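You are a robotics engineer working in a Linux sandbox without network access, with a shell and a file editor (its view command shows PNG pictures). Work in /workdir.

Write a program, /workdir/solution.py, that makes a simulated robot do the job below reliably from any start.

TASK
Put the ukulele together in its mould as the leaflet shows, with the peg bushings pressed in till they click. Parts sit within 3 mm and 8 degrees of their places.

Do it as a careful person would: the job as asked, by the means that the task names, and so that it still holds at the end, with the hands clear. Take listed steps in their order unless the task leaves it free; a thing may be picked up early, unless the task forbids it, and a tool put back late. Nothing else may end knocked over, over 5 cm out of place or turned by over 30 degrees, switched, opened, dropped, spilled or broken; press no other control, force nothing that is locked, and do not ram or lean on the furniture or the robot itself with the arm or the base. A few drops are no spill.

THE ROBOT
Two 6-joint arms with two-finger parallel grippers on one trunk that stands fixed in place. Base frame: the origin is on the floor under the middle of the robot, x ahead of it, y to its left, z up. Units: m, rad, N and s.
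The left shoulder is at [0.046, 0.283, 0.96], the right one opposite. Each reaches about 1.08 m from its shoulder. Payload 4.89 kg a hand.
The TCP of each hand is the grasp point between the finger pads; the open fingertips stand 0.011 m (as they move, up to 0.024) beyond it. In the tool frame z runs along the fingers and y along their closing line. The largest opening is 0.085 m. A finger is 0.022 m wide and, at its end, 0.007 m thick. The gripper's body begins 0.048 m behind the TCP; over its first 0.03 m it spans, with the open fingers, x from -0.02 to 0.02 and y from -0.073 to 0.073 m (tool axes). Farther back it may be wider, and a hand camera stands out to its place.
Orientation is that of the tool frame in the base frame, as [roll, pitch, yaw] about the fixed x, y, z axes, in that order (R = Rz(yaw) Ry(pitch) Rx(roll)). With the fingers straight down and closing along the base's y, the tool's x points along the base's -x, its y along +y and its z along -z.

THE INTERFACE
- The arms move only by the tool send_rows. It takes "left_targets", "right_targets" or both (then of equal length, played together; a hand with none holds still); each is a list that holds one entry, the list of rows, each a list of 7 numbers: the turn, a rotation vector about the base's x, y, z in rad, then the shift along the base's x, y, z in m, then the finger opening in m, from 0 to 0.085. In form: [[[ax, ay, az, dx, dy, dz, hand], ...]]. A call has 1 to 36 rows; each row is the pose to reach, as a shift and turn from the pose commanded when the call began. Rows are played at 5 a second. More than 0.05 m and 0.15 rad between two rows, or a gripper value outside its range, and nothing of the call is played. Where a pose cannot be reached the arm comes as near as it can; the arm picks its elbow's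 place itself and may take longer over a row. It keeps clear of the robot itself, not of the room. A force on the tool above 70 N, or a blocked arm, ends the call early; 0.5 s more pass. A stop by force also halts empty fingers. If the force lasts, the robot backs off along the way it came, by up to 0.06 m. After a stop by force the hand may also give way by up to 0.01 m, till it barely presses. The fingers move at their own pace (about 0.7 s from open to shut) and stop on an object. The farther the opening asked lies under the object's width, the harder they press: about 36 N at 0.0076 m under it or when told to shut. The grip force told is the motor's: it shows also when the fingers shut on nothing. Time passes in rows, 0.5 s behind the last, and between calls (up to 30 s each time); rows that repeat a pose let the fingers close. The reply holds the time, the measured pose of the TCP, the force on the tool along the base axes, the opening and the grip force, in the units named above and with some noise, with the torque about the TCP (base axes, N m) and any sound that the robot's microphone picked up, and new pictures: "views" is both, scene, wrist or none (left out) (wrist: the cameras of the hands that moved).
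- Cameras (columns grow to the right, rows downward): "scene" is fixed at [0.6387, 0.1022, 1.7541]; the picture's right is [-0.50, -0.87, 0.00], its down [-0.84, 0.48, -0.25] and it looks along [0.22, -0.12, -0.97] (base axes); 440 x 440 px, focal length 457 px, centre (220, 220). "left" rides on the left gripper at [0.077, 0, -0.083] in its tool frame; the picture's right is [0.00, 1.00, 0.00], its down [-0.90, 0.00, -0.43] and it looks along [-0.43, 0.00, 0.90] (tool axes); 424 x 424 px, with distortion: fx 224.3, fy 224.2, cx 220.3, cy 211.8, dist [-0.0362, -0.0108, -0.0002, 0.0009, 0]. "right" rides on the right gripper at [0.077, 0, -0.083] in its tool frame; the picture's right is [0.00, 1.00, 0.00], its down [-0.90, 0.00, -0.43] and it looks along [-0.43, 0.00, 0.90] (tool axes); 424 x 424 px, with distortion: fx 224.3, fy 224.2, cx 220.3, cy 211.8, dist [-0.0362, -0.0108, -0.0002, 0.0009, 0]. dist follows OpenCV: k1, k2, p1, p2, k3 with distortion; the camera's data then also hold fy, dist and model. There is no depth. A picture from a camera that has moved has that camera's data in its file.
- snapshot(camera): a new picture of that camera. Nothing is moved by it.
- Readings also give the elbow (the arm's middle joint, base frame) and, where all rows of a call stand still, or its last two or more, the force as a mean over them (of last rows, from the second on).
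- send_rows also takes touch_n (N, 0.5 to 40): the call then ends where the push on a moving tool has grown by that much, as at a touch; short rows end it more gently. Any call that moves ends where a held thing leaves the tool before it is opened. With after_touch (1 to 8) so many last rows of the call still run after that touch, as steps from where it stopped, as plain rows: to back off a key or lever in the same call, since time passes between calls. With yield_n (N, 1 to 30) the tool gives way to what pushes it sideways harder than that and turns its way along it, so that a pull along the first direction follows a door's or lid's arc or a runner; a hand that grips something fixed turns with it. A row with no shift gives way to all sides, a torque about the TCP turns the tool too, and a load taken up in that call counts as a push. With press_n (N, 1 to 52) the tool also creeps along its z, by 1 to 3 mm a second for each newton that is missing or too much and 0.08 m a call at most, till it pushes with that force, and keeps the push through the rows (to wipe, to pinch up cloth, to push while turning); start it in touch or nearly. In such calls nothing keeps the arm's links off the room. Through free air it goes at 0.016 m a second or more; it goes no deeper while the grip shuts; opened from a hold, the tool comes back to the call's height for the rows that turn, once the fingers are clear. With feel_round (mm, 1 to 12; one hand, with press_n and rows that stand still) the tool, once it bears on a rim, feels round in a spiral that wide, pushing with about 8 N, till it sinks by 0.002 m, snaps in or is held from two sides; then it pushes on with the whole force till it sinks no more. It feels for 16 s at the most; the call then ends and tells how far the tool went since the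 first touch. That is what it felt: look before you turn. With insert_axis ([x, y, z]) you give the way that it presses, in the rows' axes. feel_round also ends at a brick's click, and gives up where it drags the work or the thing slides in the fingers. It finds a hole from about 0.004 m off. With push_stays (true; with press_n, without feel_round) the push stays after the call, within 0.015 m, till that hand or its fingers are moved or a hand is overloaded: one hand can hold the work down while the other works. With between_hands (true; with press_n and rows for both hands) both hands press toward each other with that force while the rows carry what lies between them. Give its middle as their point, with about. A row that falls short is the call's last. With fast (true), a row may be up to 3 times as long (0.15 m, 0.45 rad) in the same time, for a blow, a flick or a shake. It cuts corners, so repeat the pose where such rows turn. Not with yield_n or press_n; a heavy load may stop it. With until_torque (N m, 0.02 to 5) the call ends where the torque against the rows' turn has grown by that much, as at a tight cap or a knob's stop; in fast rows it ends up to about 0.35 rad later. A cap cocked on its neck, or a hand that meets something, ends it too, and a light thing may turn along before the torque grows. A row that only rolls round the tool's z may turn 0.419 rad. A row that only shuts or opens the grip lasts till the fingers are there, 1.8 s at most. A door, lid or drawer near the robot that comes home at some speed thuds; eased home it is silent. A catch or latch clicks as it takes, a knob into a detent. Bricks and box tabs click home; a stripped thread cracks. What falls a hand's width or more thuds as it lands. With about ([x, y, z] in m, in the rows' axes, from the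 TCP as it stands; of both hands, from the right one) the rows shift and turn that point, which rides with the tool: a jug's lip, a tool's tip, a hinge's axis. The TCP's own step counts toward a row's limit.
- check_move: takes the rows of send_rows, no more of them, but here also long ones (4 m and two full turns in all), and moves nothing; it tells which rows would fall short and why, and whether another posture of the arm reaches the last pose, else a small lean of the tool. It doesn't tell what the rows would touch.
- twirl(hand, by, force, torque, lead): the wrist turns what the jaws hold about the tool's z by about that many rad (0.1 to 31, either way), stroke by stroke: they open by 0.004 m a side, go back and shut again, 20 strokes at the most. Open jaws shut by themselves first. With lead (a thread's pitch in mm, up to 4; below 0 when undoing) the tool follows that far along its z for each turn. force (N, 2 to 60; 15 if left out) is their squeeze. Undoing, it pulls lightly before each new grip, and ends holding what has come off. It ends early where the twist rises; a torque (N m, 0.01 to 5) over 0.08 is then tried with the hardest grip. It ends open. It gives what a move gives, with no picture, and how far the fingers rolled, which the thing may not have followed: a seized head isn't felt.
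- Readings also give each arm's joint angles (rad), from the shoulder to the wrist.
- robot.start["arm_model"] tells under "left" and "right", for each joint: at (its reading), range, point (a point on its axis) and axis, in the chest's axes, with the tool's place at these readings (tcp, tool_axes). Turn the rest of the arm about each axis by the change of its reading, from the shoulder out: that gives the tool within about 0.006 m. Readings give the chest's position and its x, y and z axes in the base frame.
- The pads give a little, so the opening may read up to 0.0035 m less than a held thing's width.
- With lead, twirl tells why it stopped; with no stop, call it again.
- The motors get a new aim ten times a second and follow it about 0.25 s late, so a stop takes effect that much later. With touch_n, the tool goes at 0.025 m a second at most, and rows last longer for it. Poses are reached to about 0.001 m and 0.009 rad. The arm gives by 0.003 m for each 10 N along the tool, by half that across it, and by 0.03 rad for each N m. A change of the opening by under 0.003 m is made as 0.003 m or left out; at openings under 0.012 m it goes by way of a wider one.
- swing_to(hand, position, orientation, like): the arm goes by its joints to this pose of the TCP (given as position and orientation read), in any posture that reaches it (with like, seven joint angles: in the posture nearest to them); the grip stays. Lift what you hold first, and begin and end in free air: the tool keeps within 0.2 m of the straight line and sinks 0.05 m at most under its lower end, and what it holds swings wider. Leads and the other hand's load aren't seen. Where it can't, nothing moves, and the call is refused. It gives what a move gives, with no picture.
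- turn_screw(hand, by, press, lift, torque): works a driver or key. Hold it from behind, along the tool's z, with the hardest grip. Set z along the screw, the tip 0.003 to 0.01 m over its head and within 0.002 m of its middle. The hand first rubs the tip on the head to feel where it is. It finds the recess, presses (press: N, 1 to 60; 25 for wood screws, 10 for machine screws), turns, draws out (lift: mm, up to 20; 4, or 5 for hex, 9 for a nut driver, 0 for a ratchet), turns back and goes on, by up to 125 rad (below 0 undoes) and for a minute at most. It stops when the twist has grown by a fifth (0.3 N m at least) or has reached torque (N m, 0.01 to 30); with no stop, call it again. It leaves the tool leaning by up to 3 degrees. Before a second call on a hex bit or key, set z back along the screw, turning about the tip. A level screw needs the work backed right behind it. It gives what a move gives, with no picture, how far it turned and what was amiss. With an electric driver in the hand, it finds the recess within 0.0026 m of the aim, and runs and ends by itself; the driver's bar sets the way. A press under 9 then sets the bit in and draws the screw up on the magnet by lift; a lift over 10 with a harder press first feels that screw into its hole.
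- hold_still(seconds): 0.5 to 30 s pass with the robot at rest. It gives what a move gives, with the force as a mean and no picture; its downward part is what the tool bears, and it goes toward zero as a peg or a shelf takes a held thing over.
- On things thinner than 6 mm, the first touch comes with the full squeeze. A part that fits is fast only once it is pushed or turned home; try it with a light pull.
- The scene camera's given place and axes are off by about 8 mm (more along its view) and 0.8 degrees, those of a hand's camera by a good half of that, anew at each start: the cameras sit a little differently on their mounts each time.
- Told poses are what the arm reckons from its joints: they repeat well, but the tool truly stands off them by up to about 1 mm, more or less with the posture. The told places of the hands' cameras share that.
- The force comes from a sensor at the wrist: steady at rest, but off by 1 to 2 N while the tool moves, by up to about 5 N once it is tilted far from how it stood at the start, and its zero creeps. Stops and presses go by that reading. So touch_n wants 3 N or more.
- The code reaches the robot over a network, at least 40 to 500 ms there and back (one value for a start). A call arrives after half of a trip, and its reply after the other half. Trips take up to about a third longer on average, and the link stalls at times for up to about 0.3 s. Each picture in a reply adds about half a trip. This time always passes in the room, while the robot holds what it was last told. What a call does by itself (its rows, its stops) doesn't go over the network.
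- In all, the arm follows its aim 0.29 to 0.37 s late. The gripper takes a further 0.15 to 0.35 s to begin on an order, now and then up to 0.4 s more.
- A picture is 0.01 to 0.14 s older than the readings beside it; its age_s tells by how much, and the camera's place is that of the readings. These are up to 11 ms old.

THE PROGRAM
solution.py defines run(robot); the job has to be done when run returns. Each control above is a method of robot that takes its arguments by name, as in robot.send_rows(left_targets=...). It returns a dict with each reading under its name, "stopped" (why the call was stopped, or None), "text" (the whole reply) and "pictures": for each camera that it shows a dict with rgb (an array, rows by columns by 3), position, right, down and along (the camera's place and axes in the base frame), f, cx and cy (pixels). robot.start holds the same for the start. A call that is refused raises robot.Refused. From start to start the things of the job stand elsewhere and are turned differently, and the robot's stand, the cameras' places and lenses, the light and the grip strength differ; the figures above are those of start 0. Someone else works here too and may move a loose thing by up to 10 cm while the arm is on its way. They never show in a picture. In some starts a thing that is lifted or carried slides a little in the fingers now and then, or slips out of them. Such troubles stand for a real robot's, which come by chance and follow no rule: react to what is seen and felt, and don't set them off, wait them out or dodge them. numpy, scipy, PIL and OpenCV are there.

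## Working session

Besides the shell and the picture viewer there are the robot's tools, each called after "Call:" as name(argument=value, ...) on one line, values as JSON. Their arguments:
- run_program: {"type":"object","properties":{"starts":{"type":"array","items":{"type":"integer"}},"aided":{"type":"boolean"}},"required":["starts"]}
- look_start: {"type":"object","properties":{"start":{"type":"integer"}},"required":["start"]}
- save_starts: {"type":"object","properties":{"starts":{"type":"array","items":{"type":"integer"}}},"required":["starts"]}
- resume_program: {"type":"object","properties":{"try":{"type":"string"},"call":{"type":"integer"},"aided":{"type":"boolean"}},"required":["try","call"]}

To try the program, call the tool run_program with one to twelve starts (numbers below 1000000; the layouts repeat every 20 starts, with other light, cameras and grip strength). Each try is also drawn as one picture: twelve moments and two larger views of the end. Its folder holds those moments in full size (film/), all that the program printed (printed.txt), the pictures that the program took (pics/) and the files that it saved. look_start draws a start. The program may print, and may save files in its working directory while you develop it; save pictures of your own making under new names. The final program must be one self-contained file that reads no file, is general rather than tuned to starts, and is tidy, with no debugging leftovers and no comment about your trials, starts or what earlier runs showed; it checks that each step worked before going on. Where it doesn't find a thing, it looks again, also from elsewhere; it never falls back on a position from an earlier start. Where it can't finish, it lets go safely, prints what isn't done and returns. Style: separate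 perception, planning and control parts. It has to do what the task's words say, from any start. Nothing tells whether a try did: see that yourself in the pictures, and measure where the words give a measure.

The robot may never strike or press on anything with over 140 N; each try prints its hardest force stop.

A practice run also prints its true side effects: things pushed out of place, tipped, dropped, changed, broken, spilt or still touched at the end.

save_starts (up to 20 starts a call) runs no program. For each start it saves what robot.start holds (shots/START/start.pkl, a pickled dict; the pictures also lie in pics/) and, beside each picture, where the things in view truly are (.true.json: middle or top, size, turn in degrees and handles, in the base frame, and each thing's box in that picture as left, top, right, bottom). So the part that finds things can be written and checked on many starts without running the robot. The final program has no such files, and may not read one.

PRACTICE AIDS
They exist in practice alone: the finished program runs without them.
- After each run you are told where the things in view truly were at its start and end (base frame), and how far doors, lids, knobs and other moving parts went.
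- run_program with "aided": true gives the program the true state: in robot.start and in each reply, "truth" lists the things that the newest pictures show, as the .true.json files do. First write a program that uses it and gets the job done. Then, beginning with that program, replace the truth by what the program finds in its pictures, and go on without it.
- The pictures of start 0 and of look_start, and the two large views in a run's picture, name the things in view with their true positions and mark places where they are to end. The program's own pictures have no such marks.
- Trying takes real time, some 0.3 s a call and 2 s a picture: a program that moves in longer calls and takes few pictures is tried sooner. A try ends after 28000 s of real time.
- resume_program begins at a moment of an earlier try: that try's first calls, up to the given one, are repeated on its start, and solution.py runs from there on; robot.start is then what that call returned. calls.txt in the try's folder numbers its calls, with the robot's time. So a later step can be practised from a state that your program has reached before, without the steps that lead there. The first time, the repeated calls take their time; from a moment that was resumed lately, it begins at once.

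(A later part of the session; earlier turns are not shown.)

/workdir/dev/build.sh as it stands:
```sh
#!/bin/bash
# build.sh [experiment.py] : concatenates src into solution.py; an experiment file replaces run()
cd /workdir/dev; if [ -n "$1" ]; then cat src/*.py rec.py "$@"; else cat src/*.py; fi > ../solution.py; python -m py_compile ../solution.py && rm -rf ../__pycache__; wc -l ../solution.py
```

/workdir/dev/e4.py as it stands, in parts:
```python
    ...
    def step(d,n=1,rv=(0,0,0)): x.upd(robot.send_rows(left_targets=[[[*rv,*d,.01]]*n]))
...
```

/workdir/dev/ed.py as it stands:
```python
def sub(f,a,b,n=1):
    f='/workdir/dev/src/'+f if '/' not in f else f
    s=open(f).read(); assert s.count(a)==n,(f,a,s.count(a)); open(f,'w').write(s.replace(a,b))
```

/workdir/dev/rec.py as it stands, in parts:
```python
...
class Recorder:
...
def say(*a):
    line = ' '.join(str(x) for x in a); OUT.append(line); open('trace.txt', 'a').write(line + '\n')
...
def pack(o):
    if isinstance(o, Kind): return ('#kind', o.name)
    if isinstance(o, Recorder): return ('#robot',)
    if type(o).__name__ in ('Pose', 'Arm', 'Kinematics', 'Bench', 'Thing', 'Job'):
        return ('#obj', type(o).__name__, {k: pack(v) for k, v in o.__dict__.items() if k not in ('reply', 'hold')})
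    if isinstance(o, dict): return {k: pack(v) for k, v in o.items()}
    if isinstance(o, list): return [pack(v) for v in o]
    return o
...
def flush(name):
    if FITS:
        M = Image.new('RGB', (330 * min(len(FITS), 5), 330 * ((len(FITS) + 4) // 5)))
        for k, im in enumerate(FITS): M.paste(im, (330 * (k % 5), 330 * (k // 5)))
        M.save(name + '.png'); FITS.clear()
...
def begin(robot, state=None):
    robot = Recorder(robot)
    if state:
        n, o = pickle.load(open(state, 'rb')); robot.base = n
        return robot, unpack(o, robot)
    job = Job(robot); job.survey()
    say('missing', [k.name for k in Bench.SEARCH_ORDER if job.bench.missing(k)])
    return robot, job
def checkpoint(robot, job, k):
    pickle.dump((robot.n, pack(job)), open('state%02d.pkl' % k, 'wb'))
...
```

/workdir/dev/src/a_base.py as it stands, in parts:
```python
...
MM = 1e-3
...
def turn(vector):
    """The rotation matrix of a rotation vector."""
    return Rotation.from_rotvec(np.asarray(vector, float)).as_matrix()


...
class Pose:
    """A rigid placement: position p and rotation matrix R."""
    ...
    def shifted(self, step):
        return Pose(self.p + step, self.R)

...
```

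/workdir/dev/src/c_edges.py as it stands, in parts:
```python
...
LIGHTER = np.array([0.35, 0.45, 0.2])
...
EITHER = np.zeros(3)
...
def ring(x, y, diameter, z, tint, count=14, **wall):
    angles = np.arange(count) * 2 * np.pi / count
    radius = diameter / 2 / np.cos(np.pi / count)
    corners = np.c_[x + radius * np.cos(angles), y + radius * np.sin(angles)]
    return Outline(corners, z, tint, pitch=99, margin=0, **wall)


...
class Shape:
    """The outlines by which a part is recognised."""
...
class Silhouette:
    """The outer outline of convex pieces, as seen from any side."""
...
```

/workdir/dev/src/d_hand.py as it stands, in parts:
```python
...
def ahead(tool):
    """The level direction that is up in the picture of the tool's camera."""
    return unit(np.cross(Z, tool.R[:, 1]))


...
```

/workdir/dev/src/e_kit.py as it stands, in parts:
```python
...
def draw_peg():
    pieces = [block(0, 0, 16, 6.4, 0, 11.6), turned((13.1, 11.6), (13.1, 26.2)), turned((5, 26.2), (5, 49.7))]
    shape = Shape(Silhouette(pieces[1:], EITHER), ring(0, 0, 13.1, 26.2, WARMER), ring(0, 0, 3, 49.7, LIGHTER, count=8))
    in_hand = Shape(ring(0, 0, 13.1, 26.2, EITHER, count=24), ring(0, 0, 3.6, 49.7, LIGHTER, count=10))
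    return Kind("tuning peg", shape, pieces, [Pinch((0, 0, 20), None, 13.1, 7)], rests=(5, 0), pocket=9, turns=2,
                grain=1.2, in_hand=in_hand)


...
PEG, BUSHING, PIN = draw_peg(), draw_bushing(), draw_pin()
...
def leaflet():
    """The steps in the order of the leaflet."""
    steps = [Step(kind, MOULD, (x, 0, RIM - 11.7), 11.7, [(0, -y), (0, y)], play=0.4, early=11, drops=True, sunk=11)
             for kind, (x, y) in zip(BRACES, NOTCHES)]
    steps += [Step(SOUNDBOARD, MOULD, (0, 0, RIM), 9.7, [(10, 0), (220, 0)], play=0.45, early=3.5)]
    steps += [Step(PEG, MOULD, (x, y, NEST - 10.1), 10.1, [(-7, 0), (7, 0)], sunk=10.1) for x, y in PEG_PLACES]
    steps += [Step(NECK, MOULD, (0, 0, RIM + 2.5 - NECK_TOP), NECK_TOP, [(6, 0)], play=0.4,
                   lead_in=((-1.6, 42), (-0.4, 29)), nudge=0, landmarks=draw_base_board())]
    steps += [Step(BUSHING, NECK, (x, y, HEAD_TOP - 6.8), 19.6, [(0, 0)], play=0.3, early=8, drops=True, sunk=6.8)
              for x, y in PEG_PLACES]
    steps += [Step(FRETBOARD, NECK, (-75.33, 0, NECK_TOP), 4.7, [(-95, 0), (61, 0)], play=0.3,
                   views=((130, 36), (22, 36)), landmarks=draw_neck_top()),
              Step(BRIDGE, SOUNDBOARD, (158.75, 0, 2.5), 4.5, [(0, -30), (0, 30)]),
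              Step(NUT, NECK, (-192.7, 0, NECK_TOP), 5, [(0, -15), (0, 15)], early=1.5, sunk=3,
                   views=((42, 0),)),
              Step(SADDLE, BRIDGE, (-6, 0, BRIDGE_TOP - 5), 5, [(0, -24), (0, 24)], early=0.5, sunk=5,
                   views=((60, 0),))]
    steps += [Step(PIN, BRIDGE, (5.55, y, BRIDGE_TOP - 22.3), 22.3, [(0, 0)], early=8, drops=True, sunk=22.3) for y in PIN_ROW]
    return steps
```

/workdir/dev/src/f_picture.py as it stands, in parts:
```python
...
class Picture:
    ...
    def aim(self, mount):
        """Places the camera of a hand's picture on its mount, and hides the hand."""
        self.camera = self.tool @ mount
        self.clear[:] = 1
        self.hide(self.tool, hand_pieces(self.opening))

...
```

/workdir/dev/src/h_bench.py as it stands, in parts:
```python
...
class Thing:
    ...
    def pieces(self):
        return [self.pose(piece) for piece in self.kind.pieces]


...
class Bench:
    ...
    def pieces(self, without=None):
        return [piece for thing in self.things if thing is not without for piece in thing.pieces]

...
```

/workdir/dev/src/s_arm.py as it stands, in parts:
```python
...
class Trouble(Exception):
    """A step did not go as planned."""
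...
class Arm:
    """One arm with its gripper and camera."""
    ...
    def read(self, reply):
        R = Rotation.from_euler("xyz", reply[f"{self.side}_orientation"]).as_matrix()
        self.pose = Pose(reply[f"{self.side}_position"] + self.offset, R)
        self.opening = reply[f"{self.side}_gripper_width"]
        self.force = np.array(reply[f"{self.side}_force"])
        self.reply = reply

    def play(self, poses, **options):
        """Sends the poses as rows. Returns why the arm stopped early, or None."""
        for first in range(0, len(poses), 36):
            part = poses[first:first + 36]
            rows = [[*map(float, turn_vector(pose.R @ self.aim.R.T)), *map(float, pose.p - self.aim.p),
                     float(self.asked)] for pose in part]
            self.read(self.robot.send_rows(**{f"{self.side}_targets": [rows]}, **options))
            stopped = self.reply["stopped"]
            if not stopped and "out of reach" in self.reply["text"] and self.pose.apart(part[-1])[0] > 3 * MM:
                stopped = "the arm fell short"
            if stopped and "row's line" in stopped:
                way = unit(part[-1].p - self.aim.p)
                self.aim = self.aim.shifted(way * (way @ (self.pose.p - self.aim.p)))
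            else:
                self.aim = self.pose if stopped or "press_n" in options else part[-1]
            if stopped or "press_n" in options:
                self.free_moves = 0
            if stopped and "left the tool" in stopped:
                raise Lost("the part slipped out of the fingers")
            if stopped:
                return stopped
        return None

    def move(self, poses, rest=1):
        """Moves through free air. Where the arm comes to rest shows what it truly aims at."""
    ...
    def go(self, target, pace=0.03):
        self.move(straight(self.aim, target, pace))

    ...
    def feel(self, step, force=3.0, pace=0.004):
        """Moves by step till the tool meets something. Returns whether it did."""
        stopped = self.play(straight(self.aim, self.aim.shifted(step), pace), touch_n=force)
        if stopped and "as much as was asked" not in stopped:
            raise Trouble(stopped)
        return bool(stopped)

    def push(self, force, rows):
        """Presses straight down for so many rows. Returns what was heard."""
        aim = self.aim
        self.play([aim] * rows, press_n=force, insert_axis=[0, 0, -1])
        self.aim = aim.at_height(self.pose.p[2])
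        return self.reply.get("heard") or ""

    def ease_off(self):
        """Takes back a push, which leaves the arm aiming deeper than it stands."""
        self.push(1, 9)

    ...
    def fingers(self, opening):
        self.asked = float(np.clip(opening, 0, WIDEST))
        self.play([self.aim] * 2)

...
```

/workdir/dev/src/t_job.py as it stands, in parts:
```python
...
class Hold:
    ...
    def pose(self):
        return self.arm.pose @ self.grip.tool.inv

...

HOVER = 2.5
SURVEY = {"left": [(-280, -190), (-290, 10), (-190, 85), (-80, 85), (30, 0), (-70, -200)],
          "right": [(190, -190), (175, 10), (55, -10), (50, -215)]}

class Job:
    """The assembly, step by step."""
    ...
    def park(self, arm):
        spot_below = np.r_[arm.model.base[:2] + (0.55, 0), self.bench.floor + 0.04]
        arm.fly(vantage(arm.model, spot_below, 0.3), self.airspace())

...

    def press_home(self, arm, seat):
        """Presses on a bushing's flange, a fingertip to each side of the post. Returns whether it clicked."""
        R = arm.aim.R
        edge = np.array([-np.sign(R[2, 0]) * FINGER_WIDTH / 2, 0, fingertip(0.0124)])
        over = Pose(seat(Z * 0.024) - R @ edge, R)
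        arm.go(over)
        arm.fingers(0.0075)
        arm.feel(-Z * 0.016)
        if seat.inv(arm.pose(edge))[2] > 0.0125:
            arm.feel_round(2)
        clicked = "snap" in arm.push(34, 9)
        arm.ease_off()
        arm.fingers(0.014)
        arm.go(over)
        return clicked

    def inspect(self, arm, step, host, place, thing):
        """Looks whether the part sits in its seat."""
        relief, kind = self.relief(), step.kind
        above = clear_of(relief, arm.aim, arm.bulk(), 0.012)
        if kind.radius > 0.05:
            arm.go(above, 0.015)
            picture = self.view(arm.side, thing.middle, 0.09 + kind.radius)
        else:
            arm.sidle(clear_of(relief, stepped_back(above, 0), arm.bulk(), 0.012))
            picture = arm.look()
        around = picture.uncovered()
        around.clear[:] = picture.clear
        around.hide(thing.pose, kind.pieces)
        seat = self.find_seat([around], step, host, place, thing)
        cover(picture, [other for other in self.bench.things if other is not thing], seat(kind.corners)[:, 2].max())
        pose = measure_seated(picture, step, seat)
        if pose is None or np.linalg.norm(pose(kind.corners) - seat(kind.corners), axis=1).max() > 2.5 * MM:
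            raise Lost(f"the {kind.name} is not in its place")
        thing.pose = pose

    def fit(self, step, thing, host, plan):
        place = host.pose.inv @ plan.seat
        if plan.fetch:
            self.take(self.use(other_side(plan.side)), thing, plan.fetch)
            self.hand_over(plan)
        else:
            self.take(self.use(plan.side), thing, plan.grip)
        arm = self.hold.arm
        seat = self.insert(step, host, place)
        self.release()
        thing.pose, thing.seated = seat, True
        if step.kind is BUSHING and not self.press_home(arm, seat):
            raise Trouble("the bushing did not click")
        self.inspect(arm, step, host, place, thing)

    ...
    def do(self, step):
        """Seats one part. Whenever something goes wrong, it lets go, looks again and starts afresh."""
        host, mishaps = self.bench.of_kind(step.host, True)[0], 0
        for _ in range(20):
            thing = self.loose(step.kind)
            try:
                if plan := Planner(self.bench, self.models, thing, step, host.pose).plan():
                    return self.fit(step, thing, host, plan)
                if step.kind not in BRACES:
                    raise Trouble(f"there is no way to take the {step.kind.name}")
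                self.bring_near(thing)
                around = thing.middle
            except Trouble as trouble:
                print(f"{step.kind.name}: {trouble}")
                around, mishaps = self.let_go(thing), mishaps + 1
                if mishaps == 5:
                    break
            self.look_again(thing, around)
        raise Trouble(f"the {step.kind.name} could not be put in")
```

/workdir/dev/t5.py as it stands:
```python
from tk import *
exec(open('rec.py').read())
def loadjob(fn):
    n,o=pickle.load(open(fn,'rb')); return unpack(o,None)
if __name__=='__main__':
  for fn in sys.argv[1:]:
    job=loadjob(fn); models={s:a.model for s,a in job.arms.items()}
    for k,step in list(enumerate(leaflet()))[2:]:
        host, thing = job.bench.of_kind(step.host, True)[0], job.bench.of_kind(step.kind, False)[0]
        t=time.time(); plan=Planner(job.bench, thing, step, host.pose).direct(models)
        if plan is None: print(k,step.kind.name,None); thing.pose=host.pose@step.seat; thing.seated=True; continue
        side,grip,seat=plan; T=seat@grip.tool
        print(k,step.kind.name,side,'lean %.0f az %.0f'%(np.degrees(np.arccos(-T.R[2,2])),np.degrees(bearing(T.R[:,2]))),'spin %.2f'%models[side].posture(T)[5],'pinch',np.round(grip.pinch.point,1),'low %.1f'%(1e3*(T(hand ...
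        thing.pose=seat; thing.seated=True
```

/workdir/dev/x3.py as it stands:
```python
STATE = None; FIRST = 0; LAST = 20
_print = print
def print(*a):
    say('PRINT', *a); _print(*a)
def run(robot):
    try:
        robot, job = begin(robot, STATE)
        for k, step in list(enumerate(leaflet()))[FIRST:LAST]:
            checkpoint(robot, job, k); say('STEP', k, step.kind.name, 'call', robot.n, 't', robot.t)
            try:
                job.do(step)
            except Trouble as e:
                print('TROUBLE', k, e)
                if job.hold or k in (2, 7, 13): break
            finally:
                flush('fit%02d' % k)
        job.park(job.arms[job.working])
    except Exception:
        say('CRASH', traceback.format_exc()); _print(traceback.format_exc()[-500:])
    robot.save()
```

```bash
cd /workdir/dev; cat src/d_hand.py | sed -n 1,56p; python - <<'E'
from ed import sub
sub('e_kit.py','''    in_hand = Shape(ring(0, 0, 13.1, 26.2, EITHER, count=24), ring(0, 0, 3.6, 49.7, LIGHTER, count=10))
''','''    in_hand = Shape(Silhouette(pieces[1:], EITHER), ring(0, 0, 4.6, 49.7, EITHER, count=10))
''')
sub('e_kit.py','play=0.3, early=8, drops=True, sunk=6.8)','play=0.3, early=9, drops=True, sunk=6.8)')
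sub('s_arm.py','if stopped and "left the tool" in stopped:','if stopped and "left the tool" in stopped and not self.asked:')
s=open('src/t_job.py').read()
a=s.index('    def press_home'); b=s.index('    def inspect')
s=s[:a]+'''    def shake_down(self, arm):
        """Sways a bushing that has caught on the rim of its hole till it drops in under the fingertips."""
        middle = arm.aim
        for offset in (0, 1, -1, 0, 1.5, -1.5, 0.5, -0.5):
            arm.fingers(STRADDLE)
            if arm.opening < STRADDLE + 2.5 * MM:
                arm.go(middle)
                return
            start = middle.shifted(ahead(middle) * offset * MM)
            arm.move([start.shifted(Z * MM), start])
            arm.fingers(0.017)
            arm.move([start.shifted(start.R[:, 1] * y * MM) for y in (1, 2, 3, 3.5, 3.5, 1, -1, -2, -3, -3.5, -3.5, 0)])
        raise Trouble("the bushing does not drop into its hole")

    def press_home(self, arm):
        """Presses on a bushing's flange, a fingertip to each side of the post, till it clicks."""
        over, heights = arm.aim, []
        for force in (34, 40, 46):
            arm.feel(-Z * 0.008, pace=0.002)
            heights.append(arm.pose.p[2])
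            clicked = heights[-1] < heights[0] - 1.3 * MM
            if not clicked:
                clicked = "snap" in arm.push(force, 9)
                arm.ease_off()
            arm.fingers(0.014)
            arm.go(over, 0.004)
            if clicked:
                return
            arm.fingers(STRADDLE)
        raise Trouble("the bushing did not click")

'''+s[b:]
s=s.replace('''        if step.kind is BUSHING and not self.press_home(arm, seat):
            raise Trouble("the bushing did not click")
''','''        if step.kind is BUSHING:
            self.shake_down(arm)
            self.press_home(arm)
''').replace('HOVER = 2.5\n','HOVER = 2.5\nSTRADDLE = 7.5 * MM\n')
open('src/t_job.py','w').write(s)
E
grep -n "def ahead" -A6 src/*.py
```

```text
# The gripper, in its tool frame.
CAMERA_MOUNT = Pose([0.0769, 0, -0.0834], [[0, -0.9026, -0.4305], [1, 0, 0], [0, -0.4305, 0.9026]])
WIDEST = 0.085
FINGER_WIDTH = 0.022


def fingertip(opening):
    """How far the fingertips stand beyond the TCP; they swing forward as they close."""
    return np.sqrt(0.0575 ** 2 - (0.037 - (WIDEST - opening) / 2) ** 2) - 0.033


def hand_pieces(opening):
    """The gripper as convex pieces: fingers, their links, the body and the camera."""
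    y, tip = opening / 2 / MM, fingertip(opening) / MM
    sections = [
        (11, [(y, tip), (y + 7, tip), (y + 7, tip - 38), (y, tip - 38)]),
        (8, [(y + 7, tip - 4), (y + 13, tip - 8), (y + 16, tip - 38), (y + 2, tip - 38)]),
        (14, [(y + 2, tip - 36), (y + 14, tip - 36), (y + 31, tip - 48), (y + 31, tip - 57), (y + 2, tip - 52)]),
        (20, [(y + 1, tip - 42), (y + 8, tip - 38), (y + 15, tip - 45), (21, -78), (6, -74)]),
        (14, [(y + 20, tip - 47), (y + 31, tip - 48), (58 + y / 4, -62 - y / 2), (58 + y / 4, -95), (28, -90)]),
    ]
    pieces = [np.array([(x, side * a, b) for x in (-half, half) for a, b in corners]) * MM
              for half, corners in sections for side in (-1, 1)]
    return pieces + [block(0, 0, 62, 32, -80, -58), turned((76, -63), (76, -190))]


CAMERA_HOUSING = block(70, 0, 64, 56, -135, -70)


def finger_edges(opening):
    """The edges of the fingers that show in the hand's own camera."""
    y, tip = opening / 2 / MM, fingertip(opening) / MM
    lines = []
    for side in (-1, 1):
        for a, b, outward, tint, count in [
                ((-11, 0.08, -7), (-11, 0.08, -30), -X, DARKER, 8),
                ((-5, -0.12, -0.38), (4, -0.12, -0.38), Z, DARKER, 5),
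                ((11, 1.43, -8), (11, 1.43, -33), -Y, LIGHTER, 8),
                ((11, 6.64, -18), (11, 6.64, -33), Y, LIGHTER, 8),
                ((11, 2.5, -37.5), (11, 5.8, -37.5), -Z, LIGHTER, 4)]:
            mirror = np.array([1, side, 1])
            lines.append(line(np.add(a, (0, y, tip)) * mirror, np.add(b, (0, y, tip)) * mirror,
                              outward * mirror, tint, count))
    return Shape(*lines)


def ahead(tool):
    """The level direction that is up in the picture of the tool's camera."""
    return unit(np.cross(Z, tool.R[:, 1]))


def way_out(tool):
    """The steepest way up between the pads."""
    return unit(Z - tool.R[:, 1] * tool.R[2, 1])
src/d_hand.py:49:def ahead(tool):
src/d_hand.py-50-    """The level direction that is up in the picture of the tool's camera."""
src/d_hand.py-51-    return unit(np.cross(Z, tool.R[:, 1]))
src/d_hand.py-52-
src/d_hand.py-53-
src/d_hand.py-54-def way_out(tool):
src/d_hand.py-55-    """The steepest way up between the pads."""
```

```bash
cd /workdir/dev; python - <<'E'
from ed import sub
sub('t_job.py','if mishaps == 5:','if mishaps == PATIENCE:')
sub('t_job.py','HOVER = 2.5\n','HOVER = 2.5\nPATIENCE = 5\n')
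s=open('rec.py').read()
s+='''
CASES = []
_look = Arm.look
def look(self):
    p = _look(self); p.call = len(self.robot.log) - 1; return p
Arm.look = look
def frozen(o):
    if isinstance(o, Picture): return ('#pic', getattr(o, 'call', None), pack(o.camera), pack(o.tool), o.opening, np.packbits(o.clear))
    if isinstance(o, Step): return ('#step', o.kind.name, o.place)
    if isinstance(o, list): return [frozen(v) for v in o]
    if isinstance(o, Shape) or callable(o) and not isinstance(o, Pose): return None
    return pack(o)
def cased(f):
    def g(*a):
        n = len(CASES); args = [frozen(v) for v in a]; r = f(*a); CASES.append((f.__name__, STEP[0], args, pack(r))); return r
    g.__name__ = f.__name__; return g
STEP = [0]
measure_held, measure_host, measure_seated, relocate = map(cased, (measure_held, measure_host, measure_seated, relocate))
_save = Recorder.save
def save(self):
    _save(self); pickle.dump(CASES, open('cases.pkl', 'wb'))
Recorder.save = save
def truth_of(robot, kind, near):
    T = [t for m, _, r in robot.log[-4:] if m == 'snapshot' for t in r.get('truth', []) if kind.name.split()[-1] in t['name'].split()[-1]]
    return [(np.round(np.array(t['centre']) * 1e3).tolist(), t['yaw'], t['tilt']) for t in sorted(T, key=lambda t: np.linalg.norm((t['centre'] - near)[:2]))[:1]]
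_look_for2 = Job.look_for
def look_for(self, kind, around):
    _look_for2(self, kind, around); say('   TRUTH', kind.name, truth_of(self.robot, kind, around))
Job.look_for = look_for
_pinch = Job.pinch
def pinch(self, arm, *a):
    _pinch(self, arm, *a); self.robot.pinched = (self.robot.t, arm.pose.p)
Job.pinch = pinch
_let_go = Job.let_go
def let_go(self, thing):
    t, p = self.robot.__dict__.get('pinched', (0, 0)); arm = self.arms[self.working]
    if 'left the tool' in arm.reply['text']: say('  SLIP', thing.kind.name, 'after %.1f s' % (self.robot.t - t), (arm.pose.p - p) * 1e3, 'call', self.robot.n)
    return _let_go(self, thing)
Job.let_go = let_go
'''
open('rec.py','w').write(s)
open('x3.py','w').write('''STATE = None; FIRST = 0; LAST = 20
PATIENCE = 3
_print = print
def print(*a):
    say('PRINT', *a)
def run(robot):
    failed = []
    try:
        robot, job = begin(robot, STATE)
        for k, step in list(enumerate(leaflet()))[FIRST:LAST]:
            checkpoint(robot, job, k); say('STEP', k, step.kind.name, 'call', robot.n, 't', robot.t); STEP[0] = k
            try:
                job.do(step)
            except Exception as e:
                print('TROUBLE', k, e); failed.append(k)
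                if not isinstance(e, Trouble): say('CRASH', traceback.format_exc())
                if job.hold or k in (2, 7, 13) or len(failed) > 2: break
            finally:
                flush('fit%02d' % k)
            if robot.t > 1500: break
        job.park(job.arms[job.working])
    except Exception:
        say('CRASH', traceback.format_exc()); _print(traceback.format_exc()[-500:])
    _print('failed', failed)
    robot.save()
''')
E
./build.sh x3.py; cat > mock.py <<'E'
from t5 import *
class Mock:
    def __init__(s,arm): s.arm=arm; s.t=0; s.n=0; s.log=[]; s.widths=[]
    def send_rows(s,**kw):
        a=s.arm; r=kw[a.side+'_targets'][0][-1]; assert len(kw[a.side+'_targets'][0])<=36
        P=Pose(a.aim.p+r[3:6]-a.offset,turn(r[:3])@a.aim.R); s.n+=1
        w=s.widths.pop(0) if s.widths and r[6]<.008 else r[6]
        return {a.side+'_position':P.p,a.side+'_orientation':Rotation.from_matrix(P.R).as_euler('xyz'),a.side+'_gripper_width':w,a.side+'_force':[0,0,0],'stopped':None,'text':'','heard':'snap' if 'press_n' in kw else None}
if __name__=='__main__':
    job=loadjob('/workdir/runs/038_start123/state08.pkl'); a=job.arms['left']; a.robot=job.robot=Mock(a); a.robot.widths=[.0124]*3
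    job.shake_down(a); job.press_home(a)
E
python mock.py; rm -f trace.txt; df -h /workdir | tail -1
```

```text
2359 ../solution.py
/dev/vda        252G  3.4G   78G   5% /
```

Call:
run_program(starts=[120,121,127,129,131,132,133,134,136,137,138,139], aided=true)

```text
start 120: the program ran to its end; ended at 1517 s after 647 calls; force stops 0; side effects: none; picture: runs/039_start120/film.png
truly, at the start (base frame, m): short brace middle [1.025, 0.117, 0.754], turned 1.0 degrees; long brace middle [1.074, 0.113, 0.754], turned 5.0 degrees; soundboard middle [0.757, 0.241, 0.756], turned -90.0 degrees; ukulele neck middle [0.885, 0.194, 0.768], turned -90.0 degrees; fretboard middle [0.701, -0.131, 0.754], turned -90.0 degrees; bridge middle [0.699, 0.05, 0.744], turned 20.0 degrees; tuning peg middle [0.813, 0.055, 0.769], turned -90.0 degrees; bridge pin middle [0.777, 0.06, 0.759], turned -90.0 degrees; tuning peg middle [0.813, 0.013, 0.769], turned -90.0 degrees; bridge pin middle [0.777, 0.026, 0.759], turned -90.0 degrees; tuning peg middle [0.813, -0.029, 0.769], turned -90.0 degrees; tuning peg middle [0.813, -0.071, 0.769], turned -90.0 degrees; string nut middle [0.777, -0.115, 0.756], turned 0.0 degrees; saddle middle [0.777, -0.2, 0.756], turned 0.0 degrees; peg bushing middle [0.816, -0.13, 0.759], turned -97.0 degrees; peg bushing middle [0.813, -0.159, 0.759], turned -90.0 degrees
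truly, at the end (base frame, m): soundboard middle [0.959, -0.125, 0.808], turned -90.0 degrees; ukulele neck middle [0.96, 0.135, 0.783], turned -90.0 degrees; fretboard middle [0.96, 0.072, 0.809], turned -90.0 degrees; bridge middle [0.959, -0.164, 0.811], turned -90.0 degrees; tuning peg middle [0.975, 0.257, 0.791], turned -90.0 degrees; bridge pin middle [0.98, -0.17, 0.808], turned -129.0 degrees; tuning peg middle [0.799, 0.012, 0.76], turned -88.0 degrees; tuning peg middle [0.975, 0.22, 0.791], turned -90.0 degrees; tuning peg middle [0.945, 0.257, 0.791], turned -91.0 degrees; string nut middle [0.96, 0.189, 0.811], turned 90.0 degrees; saddle middle [0.959, -0.158, 0.816], turned 90.0 degrees; peg bushing middle [0.975, 0.257, 0.804], turned -84.0 degrees; peg bushing middle [0.975, 0.221, 0.802], turned -47.0 degrees; peg bushing middle [0.945, 0.258, 0.802], turned -72.0 degrees; peg bushing middle [0.945, 0.221, 0.808], turned -52.0 degrees; dome knob middle [0.697, 0.414, 0.749], turned -90.0 degrees
failed [6, 11]

start 121: the program ran to its end; ended at 1535 s after 594 calls; force stops 0; side effects: none; picture: runs/039_start121/film.png
truly, at the start (base frame, m): short brace middle [1.021, 0.163, 0.753], turned -9.0 degrees; long brace middle [1.06, 0.087, 0.754], turned 0.0 degrees; soundboard middle [0.757, 0.241, 0.756], turned -90.0 degrees; ukulele neck middle [0.885, 0.194, 0.768], turned -90.0 degrees; fretboard middle [0.713, -0.131, 0.754], turned -94.0 degrees; bridge middle [0.71, 0.07, 0.744], turned 3.0 degrees; tuning peg middle [0.813, 0.055, 0.769], turned -90.0 degrees; tuning peg middle [0.813, 0.013, 0.769], turned -90.0 degrees; tuning peg middle [0.813, -0.029, 0.769], turned -90.0 degrees; tuning peg middle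 [0.813, -0.071, 0.769], turned -90.0 degrees; string nut middle [0.777, -0.115, 0.756], turned 0.0 degrees; saddle middle [0.777, -0.2, 0.756], turned 0.0 degrees; green plug middle [0.715, -0.308, 0.746], turned 90.0 degrees; green plug middle [0.715, -0.352, 0.746], turned 90.0 degrees; orange plug middle [0.715, -0.398, 0.746], turned 90.0 degrees; green patch lead middle [0.828, -0.331, 0.743]
truly, at the end (base frame, m): soundboard middle [0.96, -0.126, 0.808], turned -90.0 degrees; ukulele neck middle [0.96, 0.135, 0.801], turned -90.0 degrees; fretboard middle [0.713, -0.131, 0.754], turned -94.0 degrees; bridge middle [0.71, 0.07, 0.744], turned 3.0 degrees; bridge pin middle [0.777, 0.06, 0.759], turned -90.0 degrees; tuning peg middle [0.945, 0.256, 0.791], turned -90.0 degrees; bridge pin middle [0.777, 0.026, 0.759], turned -90.0 degrees; tuning peg middle [0.785, -0.034, 0.76], turned -91.0 degrees; bridge pin middle [0.777, -0.008, 0.759], turned -90.0 degrees; bridge pin middle [0.777, -0.042, 0.759], turned -90.0 degrees; string nut middle [0.777, -0.115, 0.756], turned 0.0 degrees; saddle middle [0.777, -0.2, 0.756], turned 0.0 degrees; peg bushing middle [0.807, -0.11, 0.759], turned -87.0 degrees; peg bushing middle [0.808, -0.151, 0.759], turned -87.0 degrees; peg bushing middle [0.805, -0.19, 0.759], turned -98.0 degrees; peg bushing middle [0.814, -0.224, 0.759], turned -85.0 degrees
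failed [1, 6, 7]

start 127: the program ran to its end; ended at 1469 s after 633 calls; force stops 0; side effects: none; picture: runs/039_start127/film.png
truly, at the start (base frame, m): short brace middle [1.011, 0.162, 0.746], turned 5.0 degrees; long brace middle [1.074, 0.122, 0.751], turned -9.0 degrees; soundboard middle [0.752, 0.241, 0.756], turned -92.0 degrees; ukulele neck middle [0.885, 0.194, 0.768], turned -90.0 degrees; fretboard middle [0.701, -0.131, 0.754], turned -90.0 degrees; bridge middle [0.685, 0.051, 0.744], turned 0.0 degrees; tuning peg middle [0.813, 0.055, 0.769], turned -90.0 degrees; tuning peg middle [0.813, 0.013, 0.769], turned -90.0 degrees; tuning peg middle [0.813, -0.029, 0.769], turned -90.0 degrees; tuning peg middle [0.813, -0.071, 0.769], turned -90.0 degrees; string nut middle [0.777, -0.115, 0.756], turned 0.0 degrees; saddle middle [0.777, -0.2, 0.756], turned 0.0 degrees; green plug middle [0.715, -0.308, 0.746], turned 90.0 degrees; green plug middle [0.715, -0.352, 0.746], turned 90.0 degrees; orange plug middle [0.715, -0.398, 0.746], turned 90.0 degrees; dome knob middle [0.697, 0.414, 0.749], turned -90.0 degrees
truly, at the end (base frame, m): soundboard middle [0.961, -0.125, 0.808], turned -89.0 degrees; ukulele neck middle [0.96, 0.134, 0.783], turned -90.0 degrees; fretboard middle [0.865, 0.02, 0.75], turned -93.0 degrees; bridge middle [0.962, -0.163, 0.811], turned -89.0 degrees; tuning peg middle [0.945, 0.219, 0.791], turned -90.0 degrees; tuning peg middle [0.945, 0.256, 0.791], turned -90.0 degrees; bridge pin middle [0.774, -0.033, 0.757], turned -25.0 degrees; string nut middle [0.961, 0.188, 0.811], turned 90.0 degrees; peg bushing middle [0.945, 0.22, 0.802], turned -61.0 degrees; dome knob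 middle [0.697, 0.414, 0.749], turned -90.0 degrees; knurled nut middle [0.691, 0.522, 0.755], turned -90.0 degrees; knurled nut middle [0.691, 0.56, 0.755], turned -90.0 degrees; orange plug middle [0.715, -0.398, 0.746], turned 90.0 degrees; orange plug middle [0.715, -0.442, 0.746], turned 90.0 degrees; green plug middle [0.715, -0.352, 0.746], turned 90.0 degrees; green plug middle [0.715, -0.308, 0.746], turned 90.0 degrees
failed [12, 17, 18]

start 129: the program ran to its end; ended at 1098 s after 506 calls; force stops 0; side effects: none; picture: runs/039_start129/film.png
truly, at the start (base frame, m): short brace middle [1.029, 0.115, 0.754], turned 0.0 degrees; long brace middle [1.074, 0.12, 0.754], turned 1.0 degrees; soundboard middle [0.757, 0.241, 0.756], turned -90.0 degrees; ukulele neck middle [0.885, 0.194, 0.768], turned -90.0 degrees; fretboard middle [0.701, -0.131, 0.754], turned -90.0 degrees; bridge middle [0.686, 0.055, 0.744], turned -10.0 degrees; tuning peg middle [0.813, 0.055, 0.769], turned -90.0 degrees; tuning peg middle [0.813, 0.013, 0.769], turned -90.0 degrees; tuning peg middle [0.813, -0.029, 0.769], turned -90.0 degrees; tuning peg middle [0.813, -0.071, 0.769], turned -90.0 degrees; string nut middle [0.777, -0.115, 0.756], turned 0.0 degrees; saddle middle [0.777, -0.2, 0.756], turned 0.0 degrees; peg bushing middle [0.813, -0.231, 0.759], turned -90.0 degrees; green plug middle [0.715, -0.308, 0.746], turned 90.0 degrees; green plug middle [0.715, -0.352, 0.746], turned 90.0 degrees; orange plug middle [0.715, -0.398, 0.746], turned 90.0 degrees
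truly, at the end (base frame, m): soundboard middle [0.959, -0.125, 0.808], turned -90.0 degrees; ukulele neck middle [0.96, 0.133, 0.783], turned -90.0 degrees; fretboard middle [0.96, 0.07, 0.809], turned -90.0 degrees; bridge middle [0.959, -0.163, 0.811], turned -91.0 degrees; tuning peg middle [0.975, 0.256, 0.791], turned -90.0 degrees; tuning peg middle [0.945, 0.219, 0.791], turned -90.0 degrees; tuning peg middle [0.975, 0.22, 0.791], turned -90.0 degrees; tuning peg middle [0.945, 0.256, 0.791], turned -90.0 degrees; string nut middle [0.96, 0.188, 0.811], turned 91.0 degrees; saddle middle [0.96, -0.157, 0.816], turned 90.0 degrees; peg bushing middle [0.945, 0.256, 0.802], turned -66.0 degrees; peg bushing middle [0.975, 0.256, 0.802], turned -27.0 degrees; peg bushing middle [0.975, 0.219, 0.802], turned -66.0 degrees; peg bushing middle [0.945, 0.219, 0.802], turned -64.0 degrees; dome knob middle [0.697, 0.414, 0.749], turned -90.0 degrees; knurled nut middle [0.691, 0.56, 0.755], turned -90.0 degrees
failed []

start 131: the program ran to its end; ended at 585 s after 272 calls; force stops 0; side effects: none; picture: runs/039_start131/film.png
truly, at the start (base frame, m): short brace middle [1.023, 0.144, 0.753], turned -6.0 degrees; long brace middle [1.08, 0.134, 0.746], turned -1.0 degrees; soundboard middle [0.757, 0.241, 0.756], turned -90.0 degrees; ukulele neck middle [0.885, 0.194, 0.768], turned -90.0 degrees; fretboard middle [0.701, -0.131, 0.754], turned -90.0 degrees; bridge middle [0.679, 0.044, 0.744], turned 21.0 degrees; tuning peg middle [0.813, 0.055, 0.769], turned -90.0 degrees; tuning peg middle [0.813, 0.013, 0.769], turned -90.0 degrees; tuning peg middle [0.813, -0.029, 0.769], turned -90.0 degrees; tuning peg middle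 [0.813, -0.071, 0.769], turned -90.0 degrees; string nut middle [0.777, -0.115, 0.756], turned 0.0 degrees; saddle middle [0.777, -0.2, 0.756], turned 0.0 degrees; peg bushing middle [0.813, -0.231, 0.759], turned -90.0 degrees; green plug middle [0.715, -0.308, 0.746], turned 90.0 degrees; green plug middle [0.715, -0.352, 0.746], turned 90.0 degrees; dome knob middle [0.697, 0.414, 0.749], turned -90.0 degrees
truly, at the end (base frame, m): short brace middle [0.96, -0.047, 0.798], turned 90.0 degrees; long brace middle [0.96, -0.184, 0.804], turned 89.0 degrees; soundboard middle [0.88, 0.042, 0.809], turned -93.0 degrees; ukulele neck middle [0.885, 0.194, 0.768], turned -90.0 degrees; fretboard middle [0.701, -0.131, 0.754], turned -90.0 degrees; bridge middle [0.679, 0.044, 0.744], turned 21.0 degrees; tuning peg middle [0.813, 0.055, 0.769], turned -90.0 degrees; bridge pin middle [0.777, 0.06, 0.759], turned -90.0 degrees; tuning peg middle [0.813, 0.013, 0.769], turned -90.0 degrees; bridge pin middle [0.777, 0.026, 0.759], turned -90.0 degrees; bridge pin middle [0.777, -0.008, 0.759], turned -90.0 degrees; tuning peg middle [0.813, -0.071, 0.769], turned -90.0 degrees; bridge pin middle [0.777, -0.042, 0.759], turned -90.0 degrees; string nut middle [0.777, -0.115, 0.756], turned 0.0 degrees; saddle middle [0.777, -0.2, 0.756], turned 0.0 degrees; peg bushing middle [0.803, -0.12, 0.759], turned -96.0 degrees
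failed [1, 2]

start 132: the program ran to its end; ended at 796 s after 306 calls; force stops 0; side effects: none; picture: runs/039_start132/film.png
truly, at the start (base frame, m): short brace middle [1.022, 0.141, 0.753], turned -6.0 degrees; long brace middle [1.08, 0.168, 0.746], turned 16.0 degrees; soundboard middle [0.757, 0.241, 0.756], turned -90.0 degrees; ukulele neck middle [0.885, 0.194, 0.768], turned -90.0 degrees; fretboard middle [0.71, -0.125, 0.754], turned -95.0 degrees; bridge middle [0.68, 0.066, 0.744], turned -23.0 degrees; tuning peg middle [0.813, 0.055, 0.769], turned -90.0 degrees; bridge pin middle [0.777, 0.06, 0.759], turned -90.0 degrees; tuning peg middle [0.813, 0.013, 0.769], turned -90.0 degrees; bridge pin middle [0.777, 0.026, 0.759], turned -90.0 degrees; tuning peg middle [0.813, -0.029, 0.769], turned -90.0 degrees; bridge pin middle [0.777, -0.008, 0.759], turned -90.0 degrees; tuning peg middle [0.813, -0.071, 0.769], turned -90.0 degrees; bridge pin middle [0.777, -0.042, 0.759], turned -90.0 degrees; string nut middle [0.777, -0.115, 0.756], turned 0.0 degrees; saddle middle [0.777, -0.2, 0.756], turned 0.0 degrees
truly, at the end (base frame, m): short brace middle [0.961, -0.049, 0.807], turned 90.0 degrees; long brace middle [1.001, 0.307, 0.746], turned 23.0 degrees; soundboard middle [0.752, 0.246, 0.756], turned -94.0 degrees; ukulele neck middle [0.885, 0.194, 0.768], turned -90.0 degrees; fretboard middle [0.71, -0.125, 0.754], turned -95.0 degrees; bridge middle [0.68, 0.066, 0.744], turned -23.0 degrees; tuning peg middle [0.813, 0.055, 0.769], turned -90.0 degrees; tuning peg middle [0.813, 0.013, 0.769], turned -90.0 degrees; tuning peg middle [0.813, -0.029, 0.769], turned -90.0 degrees; tuning peg middle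 [0.813, -0.071, 0.769], turned -90.0 degrees; string nut middle [0.777, -0.115, 0.756], turned 0.0 degrees; saddle middle [0.777, -0.2, 0.756], turned 0.0 degrees; peg bushing middle [0.813, -0.123, 0.759], turned -90.0 degrees; peg bushing middle [0.815, -0.152, 0.759], turned -95.0 degrees; peg bushing middle [0.801, -0.198, 0.759], turned -83.0 degrees; peg bushing middle [0.813, -0.231, 0.759], turned -90.0 degrees
failed [0, 1, 2]

start 133: the program ran to its end; ended at 1365 s after 531 calls; force stops 0; side effects: none; picture: runs/039_start133/film.png
truly, at the start (base frame, m): short brace middle [1.018, 0.142, 0.753], turned -8.0 degrees; long brace middle [1.059, 0.129, 0.754], turned -6.0 degrees; soundboard middle [0.757, 0.241, 0.756], turned -90.0 degrees; ukulele neck middle [0.885, 0.194, 0.768], turned -90.0 degrees; fretboard middle [0.698, -0.128, 0.754], turned -88.0 degrees; bridge middle [0.715, 0.066, 0.744], turned 1.0 degrees; tuning peg middle [0.813, 0.055, 0.769], turned -90.0 degrees; bridge pin middle [0.777, 0.06, 0.759], turned -90.0 degrees; tuning peg middle [0.813, 0.013, 0.769], turned -90.0 degrees; tuning peg middle [0.813, -0.029, 0.769], turned -90.0 degrees; bridge pin middle [0.777, -0.008, 0.759], turned -90.0 degrees; tuning peg middle [0.813, -0.071, 0.769], turned -90.0 degrees; bridge pin middle [0.777, -0.042, 0.759], turned -90.0 degrees; string nut middle [0.777, -0.115, 0.756], turned 0.0 degrees; saddle middle [0.777, -0.2, 0.756], turned 0.0 degrees; peg bushing middle [0.813, -0.123, 0.759], turned -90.0 degrees
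truly, at the end (base frame, m): short brace middle [1.036, 0.53, 0.743], turned 173.0 degrees; soundboard middle [0.959, -0.125, 0.808], turned -90.0 degrees; ukulele neck middle [0.885, 0.194, 0.768], turned -90.0 degrees; fretboard middle [0.698, -0.128, 0.754], turned -88.0 degrees; bridge middle [0.715, 0.066, 0.744], turned 1.0 degrees; tuning peg middle [0.815, -0.029, 0.77], turned -90.0 degrees; bridge pin middle [0.777, -0.008, 0.759], turned -90.0 degrees; tuning peg middle [0.815, -0.056, 0.764], turned -70.0 degrees; string nut middle [0.777, -0.115, 0.756], turned 0.0 degrees; saddle middle [0.777, -0.2, 0.756], turned 0.0 degrees; peg bushing middle [0.813, -0.123, 0.759], turned -90.0 degrees; peg bushing middle [0.813, -0.159, 0.759], turned -90.0 degrees; peg bushing middle [0.807, -0.191, 0.759], turned -99.0 degrees; peg bushing middle [0.82, -0.227, 0.759], turned -99.0 degrees; dome knob middle [0.697, 0.414, 0.749], turned -90.0 degrees; orange plug middle [0.715, -0.398, 0.746], turned 90.0 degrees
failed [0, 5, 6]

start 134: the program ran to its end; ended at 1378 s after 654 calls; force stops 0; side effects: none; picture: runs/039_start134/film.png
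truly, at the start (base frame, m): short brace middle [1.009, 0.115, 0.743], turned 2.0 degrees; long brace middle [1.072, 0.14, 0.754], turned -4.0 degrees; soundboard middle [0.757, 0.241, 0.756], turned -90.0 degrees; ukulele neck middle [0.885, 0.194, 0.768], turned -90.0 degrees; fretboard middle [0.701, -0.131, 0.754], turned -90.0 degrees; bridge middle [0.683, 0.065, 0.744], turned 27.0 degrees; tuning peg middle [0.813, 0.055, 0.769], turned -90.0 degrees; tuning peg middle [0.813, 0.013, 0.769], turned -90.0 degrees; tuning peg middle [0.813, -0.029, 0.769], turned -90.0 degrees; tuning peg middle [0.813, -0.071, 0.769], turned -90.0 degrees; string nut middle [0.777, -0.115, 0.756], turned 0.0 degrees; saddle middle [0.777, -0.2, 0.756], turned 0.0 degrees; green plug middle [0.715, -0.308, 0.746], turned 90.0 degrees; green plug middle [0.715, -0.352, 0.746], turned 90.0 degrees; orange plug middle [0.715, -0.398, 0.746], turned 90.0 degrees; orange plug middle [0.715, -0.442, 0.746], turned 90.0 degrees
truly, at the end (base frame, m): soundboard middle [0.961, -0.124, 0.808], turned -89.0 degrees; ukulele neck middle [0.96, 0.134, 0.783], turned -90.0 degrees; fretboard middle [0.861, 0.025, 0.754], turned -112.0 degrees; bridge middle [0.962, -0.162, 0.811], turned -89.0 degrees; bridge pin middle [0.941, -0.168, 0.808], turned -105.0 degrees; bridge pin middle [0.939, -0.2, 0.81], turned 54.0 degrees; bridge pin middle [0.969, -0.167, 0.808], turned -136.0 degrees; bridge pin middle [0.983, -0.167, 0.808], turned -113.0 degrees; string nut middle [0.96, 0.189, 0.811], turned 89.0 degrees; saddle middle [0.962, -0.155, 0.816], turned 91.0 degrees; dome knob middle [0.697, 0.414, 0.749], turned -90.0 degrees; orange plug middle [0.715, -0.398, 0.746], turned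 90.0 degrees; orange plug middle [0.715, -0.442, 0.746], turned 90.0 degrees; green plug middle [0.715, -0.352, 0.746], turned 90.0 degrees; white plug middle [0.715, -0.488, 0.746], turned 90.0 degrees; green plug middle [0.715, -0.308, 0.746], turned 90.0 degrees
failed [11, 12]

start 136: the program ran to its end; ended at 393 s after 171 calls; force stops 0; side effects: none; picture: runs/039_start136/film.png
truly, at the start (base frame, m): short brace middle [1.026, 0.117, 0.754], turned 3.0 degrees; long brace middle [1.064, 0.103, 0.754], turned -9.0 degrees; soundboard middle [0.757, 0.241, 0.756], turned -90.0 degrees; ukulele neck middle [0.885, 0.194, 0.768], turned -90.0 degrees; fretboard middle [0.701, -0.131, 0.754], turned -90.0 degrees; bridge middle [0.712, 0.047, 0.744], turned 12.0 degrees; tuning peg middle [0.813, 0.055, 0.769], turned -90.0 degrees; bridge pin middle [0.777, 0.06, 0.759], turned -90.0 degrees; tuning peg middle [0.813, 0.013, 0.769], turned -90.0 degrees; bridge pin middle [0.777, 0.026, 0.759], turned -90.0 degrees; tuning peg middle [0.813, -0.029, 0.769], turned -90.0 degrees; bridge pin middle [0.777, -0.008, 0.759], turned -90.0 degrees; tuning peg middle [0.813, -0.071, 0.769], turned -90.0 degrees; bridge pin middle [0.777, -0.042, 0.759], turned -90.0 degrees; string nut middle [0.777, -0.115, 0.756], turned 0.0 degrees; saddle middle [0.777, -0.2, 0.756], turned 0.0 degrees
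truly, at the end (base frame, m): soundboard middle [0.958, -0.123, 0.813], turned -93.0 degrees; ukulele neck middle [0.885, 0.194, 0.768], turned -90.0 degrees; fretboard middle [0.701, -0.131, 0.754], turned -90.0 degrees; bridge middle [0.712, 0.047, 0.744], turned 12.0 degrees; tuning peg middle [0.813, 0.055, 0.769], turned -90.0 degrees; bridge pin middle [0.777, 0.06, 0.759], turned -90.0 degrees; tuning peg middle [0.813, 0.013, 0.769], turned -90.0 degrees; bridge pin middle [0.777, 0.026, 0.759], turned -90.0 degrees; tuning peg middle [0.813, -0.029, 0.769], turned -90.0 degrees; bridge pin middle [0.777, -0.008, 0.759], turned -90.0 degrees; tuning peg middle [0.813, -0.071, 0.769], turned -90.0 degrees; bridge pin middle [0.777, -0.042, 0.759], turned -90.0 degrees; string nut middle [0.777, -0.115, 0.756], turned 0.0 degrees; saddle middle [0.777, -0.2, 0.756], turned 0.0 degrees; peg bushing middle [0.813, -0.123, 0.759], turned -90.0 degrees; peg bushing middle [0.813, -0.159, 0.759], turned -90.0 degrees
failed [2]

start 137: the program ran to its end; ended at 1619 s after 605 calls; force stops 0; side effects: none; picture: runs/039_start137/film.png
truly, at the start (base frame, m): short brace middle [1.001, 0.086, 0.746], turned 0.0 degrees; long brace middle [1.061, 0.094, 0.754], turned -5.0 degrees; soundboard middle [0.757, 0.241, 0.756], turned -90.0 degrees; ukulele neck middle [0.885, 0.194, 0.768], turned -90.0 degrees; fretboard middle [0.701, -0.131, 0.754], turned -90.0 degrees; bridge middle [0.692, 0.047, 0.744], turned -16.0 degrees; tuning peg middle [0.813, 0.055, 0.769], turned -90.0 degrees; bridge pin middle [0.777, 0.06, 0.759], turned -90.0 degrees; tuning peg middle [0.813, 0.013, 0.769], turned -90.0 degrees; tuning peg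 middle [0.813, -0.029, 0.769], turned -90.0 degrees; bridge pin middle [0.777, -0.008, 0.759], turned -90.0 degrees; tuning peg middle [0.813, -0.071, 0.769], turned -90.0 degrees; bridge pin middle [0.777, -0.042, 0.759], turned -90.0 degrees; string nut middle [0.777, -0.115, 0.756], turned 0.0 degrees; saddle middle [0.777, -0.2, 0.756], turned 0.0 degrees; peg bushing middle [0.813, -0.104, 0.759], turned -119.0 degrees
truly, at the end (base frame, m): soundboard middle [0.96, -0.125, 0.808], turned -90.0 degrees; ukulele neck middle [0.96, 0.135, 0.783], turned -90.0 degrees; fretboard middle [0.701, -0.131, 0.754], turned -90.0 degrees; bridge middle [0.692, 0.047, 0.744], turned -16.0 degrees; tuning peg middle [0.975, 0.257, 0.791], turned -89.0 degrees; bridge pin middle [0.777, 0.06, 0.759], turned -90.0 degrees; bridge pin middle [0.777, 0.026, 0.759], turned -90.0 degrees; tuning peg middle [0.975, 0.22, 0.791], turned -90.0 degrees; string nut middle [0.777, -0.115, 0.756], turned 0.0 degrees; saddle middle [0.777, -0.2, 0.756], turned 0.0 degrees; peg bushing middle [0.976, 0.257, 0.804], turned -151.0 degrees; peg bushing middle [0.808, -0.2, 0.759], turned -89.0 degrees; peg bushing middle [0.976, 0.22, 0.804], turned -72.0 degrees; dome knob middle [0.697, 0.414, 0.749], turned -90.0 degrees; knurled nut middle [0.691, 0.522, 0.755], turned -90.0 degrees; orange plug middle [0.715, -0.398, 0.746], turned 90.0 degrees
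failed [9, 10]

start 138: the program ran to its end; ended at 504 s after 230 calls; force stops 0; side effects: none; picture: runs/039_start138/film.png
truly, at the start (base frame, m): short brace middle [1.027, 0.116, 0.754], turned -3.0 degrees; long brace middle [1.069, 0.109, 0.754], turned 4.0 degrees; soundboard middle [0.757, 0.241, 0.756], turned -90.0 degrees; ukulele neck middle [0.885, 0.194, 0.768], turned -90.0 degrees; fretboard middle [0.701, -0.131, 0.754], turned -90.0 degrees; bridge middle [0.686, 0.049, 0.744], turned -12.0 degrees; tuning peg middle [0.813, 0.055, 0.769], turned -90.0 degrees; tuning peg middle [0.813, -0.029, 0.769], turned -90.0 degrees; tuning peg middle [0.813, -0.071, 0.769], turned -90.0 degrees; string nut middle [0.777, -0.115, 0.756], turned 0.0 degrees; saddle middle [0.777, -0.2, 0.756], turned 0.0 degrees; peg bushing middle [0.811, -0.107, 0.759], turned -80.0 degrees; peg bushing middle [0.814, -0.141, 0.759], turned -73.0 degrees; peg bushing middle [0.817, -0.189, 0.759], turned -87.0 degrees; peg bushing middle [0.805, -0.219, 0.759], turned -87.0 degrees; dome knob middle [0.697, 0.414, 0.749], turned -90.0 degrees
truly, at the end (base frame, m): soundboard middle [0.959, -0.125, 0.813], turned -90.0 degrees; ukulele neck middle [0.885, 0.194, 0.768], turned -90.0 degrees; fretboard middle [0.701, -0.131, 0.754], turned -90.0 degrees; bridge middle [0.686, 0.049, 0.744], turned -12.0 degrees; tuning peg middle [0.813, 0.055, 0.769], turned -90.0 degrees; bridge pin middle [0.777, 0.06, 0.759], turned -90.0 degrees; tuning peg middle [0.813, 0.013, 0.769], turned -90.0 degrees; bridge pin middle [0.777, 0.026, 0.759], turned -90.0 degrees; tuning peg middle [0.813, -0.029, 0.769], turned -90.0 degrees; bridge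 pin middle [0.777, -0.008, 0.759], turned -90.0 degrees; tuning peg middle [0.813, -0.071, 0.769], turned -90.0 degrees; bridge pin middle [0.777, -0.042, 0.759], turned -90.0 degrees; string nut middle [0.777, -0.115, 0.756], turned 0.0 degrees; saddle middle [0.777, -0.2, 0.756], turned 0.0 degrees; peg bushing middle [0.811, -0.107, 0.759], turned -80.0 degrees; peg bushing middle [0.814, -0.141, 0.759], turned -73.0 degrees
failed [1, 2]

start 139: the program ran to its end; ended at 1536 s after 614 calls; force stops 0; side effects: none; picture: runs/039_start139/film.png
truly, at the start (base frame, m): short brace middle [1.022, 0.173, 0.752], turned -7.0 degrees; long brace middle [1.073, 0.103, 0.752], turned -9.0 degrees; soundboard middle [0.752, 0.242, 0.756], turned -93.0 degrees; ukulele neck middle [0.885, 0.194, 0.768], turned -90.0 degrees; fretboard middle [0.704, -0.129, 0.754], turned -92.0 degrees; bridge middle [0.686, 0.059, 0.744], turned 22.0 degrees; tuning peg middle [0.813, 0.055, 0.769], turned -90.0 degrees; tuning peg middle [0.813, 0.013, 0.769], turned -90.0 degrees; tuning peg middle [0.813, -0.029, 0.769], turned -90.0 degrees; tuning peg middle [0.813, -0.071, 0.769], turned -90.0 degrees; string nut middle [0.777, -0.115, 0.756], turned 0.0 degrees; saddle middle [0.777, -0.2, 0.756], turned 0.0 degrees; green plug middle [0.715, -0.308, 0.746], turned 90.0 degrees; green plug middle [0.715, -0.352, 0.746], turned 90.0 degrees; orange plug middle [0.715, -0.398, 0.746], turned 90.0 degrees; dome knob middle [0.697, 0.414, 0.749], turned -90.0 degrees
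truly, at the end (base frame, m): short brace middle [1.051, 0.533, 0.743], turned 170.0 degrees; soundboard middle [0.96, -0.126, 0.808], turned -90.0 degrees; ukulele neck middle [0.96, 0.134, 0.783], turned -90.0 degrees; fretboard middle [0.704, -0.129, 0.754], turned -92.0 degrees; bridge middle [0.686, 0.059, 0.744], turned 22.0 degrees; tuning peg middle [0.946, 0.257, 0.791], turned -90.0 degrees; bridge pin middle [0.777, 0.06, 0.759], turned -90.0 degrees; tuning peg middle [0.976, 0.257, 0.791], turned -89.0 degrees; tuning peg middle [0.788, -0.028, 0.76], turned -95.0 degrees; tuning peg middle [0.975, 0.22, 0.791], turned -90.0 degrees; string nut middle [0.777, -0.115, 0.756], turned 0.0 degrees; saddle middle [0.777, -0.2, 0.756], turned 0.0 degrees; peg bushing middle [0.975, 0.257, 0.802], turned -66.0 degrees; peg bushing middle [0.805, -0.162, 0.759], turned -89.0 degrees; peg bushing middle [0.813, -0.196, 0.759], turned -84.0 degrees; peg bushing middle [0.945, 0.257, 0.802], turned -38.0 degrees
failed [0, 6]
```

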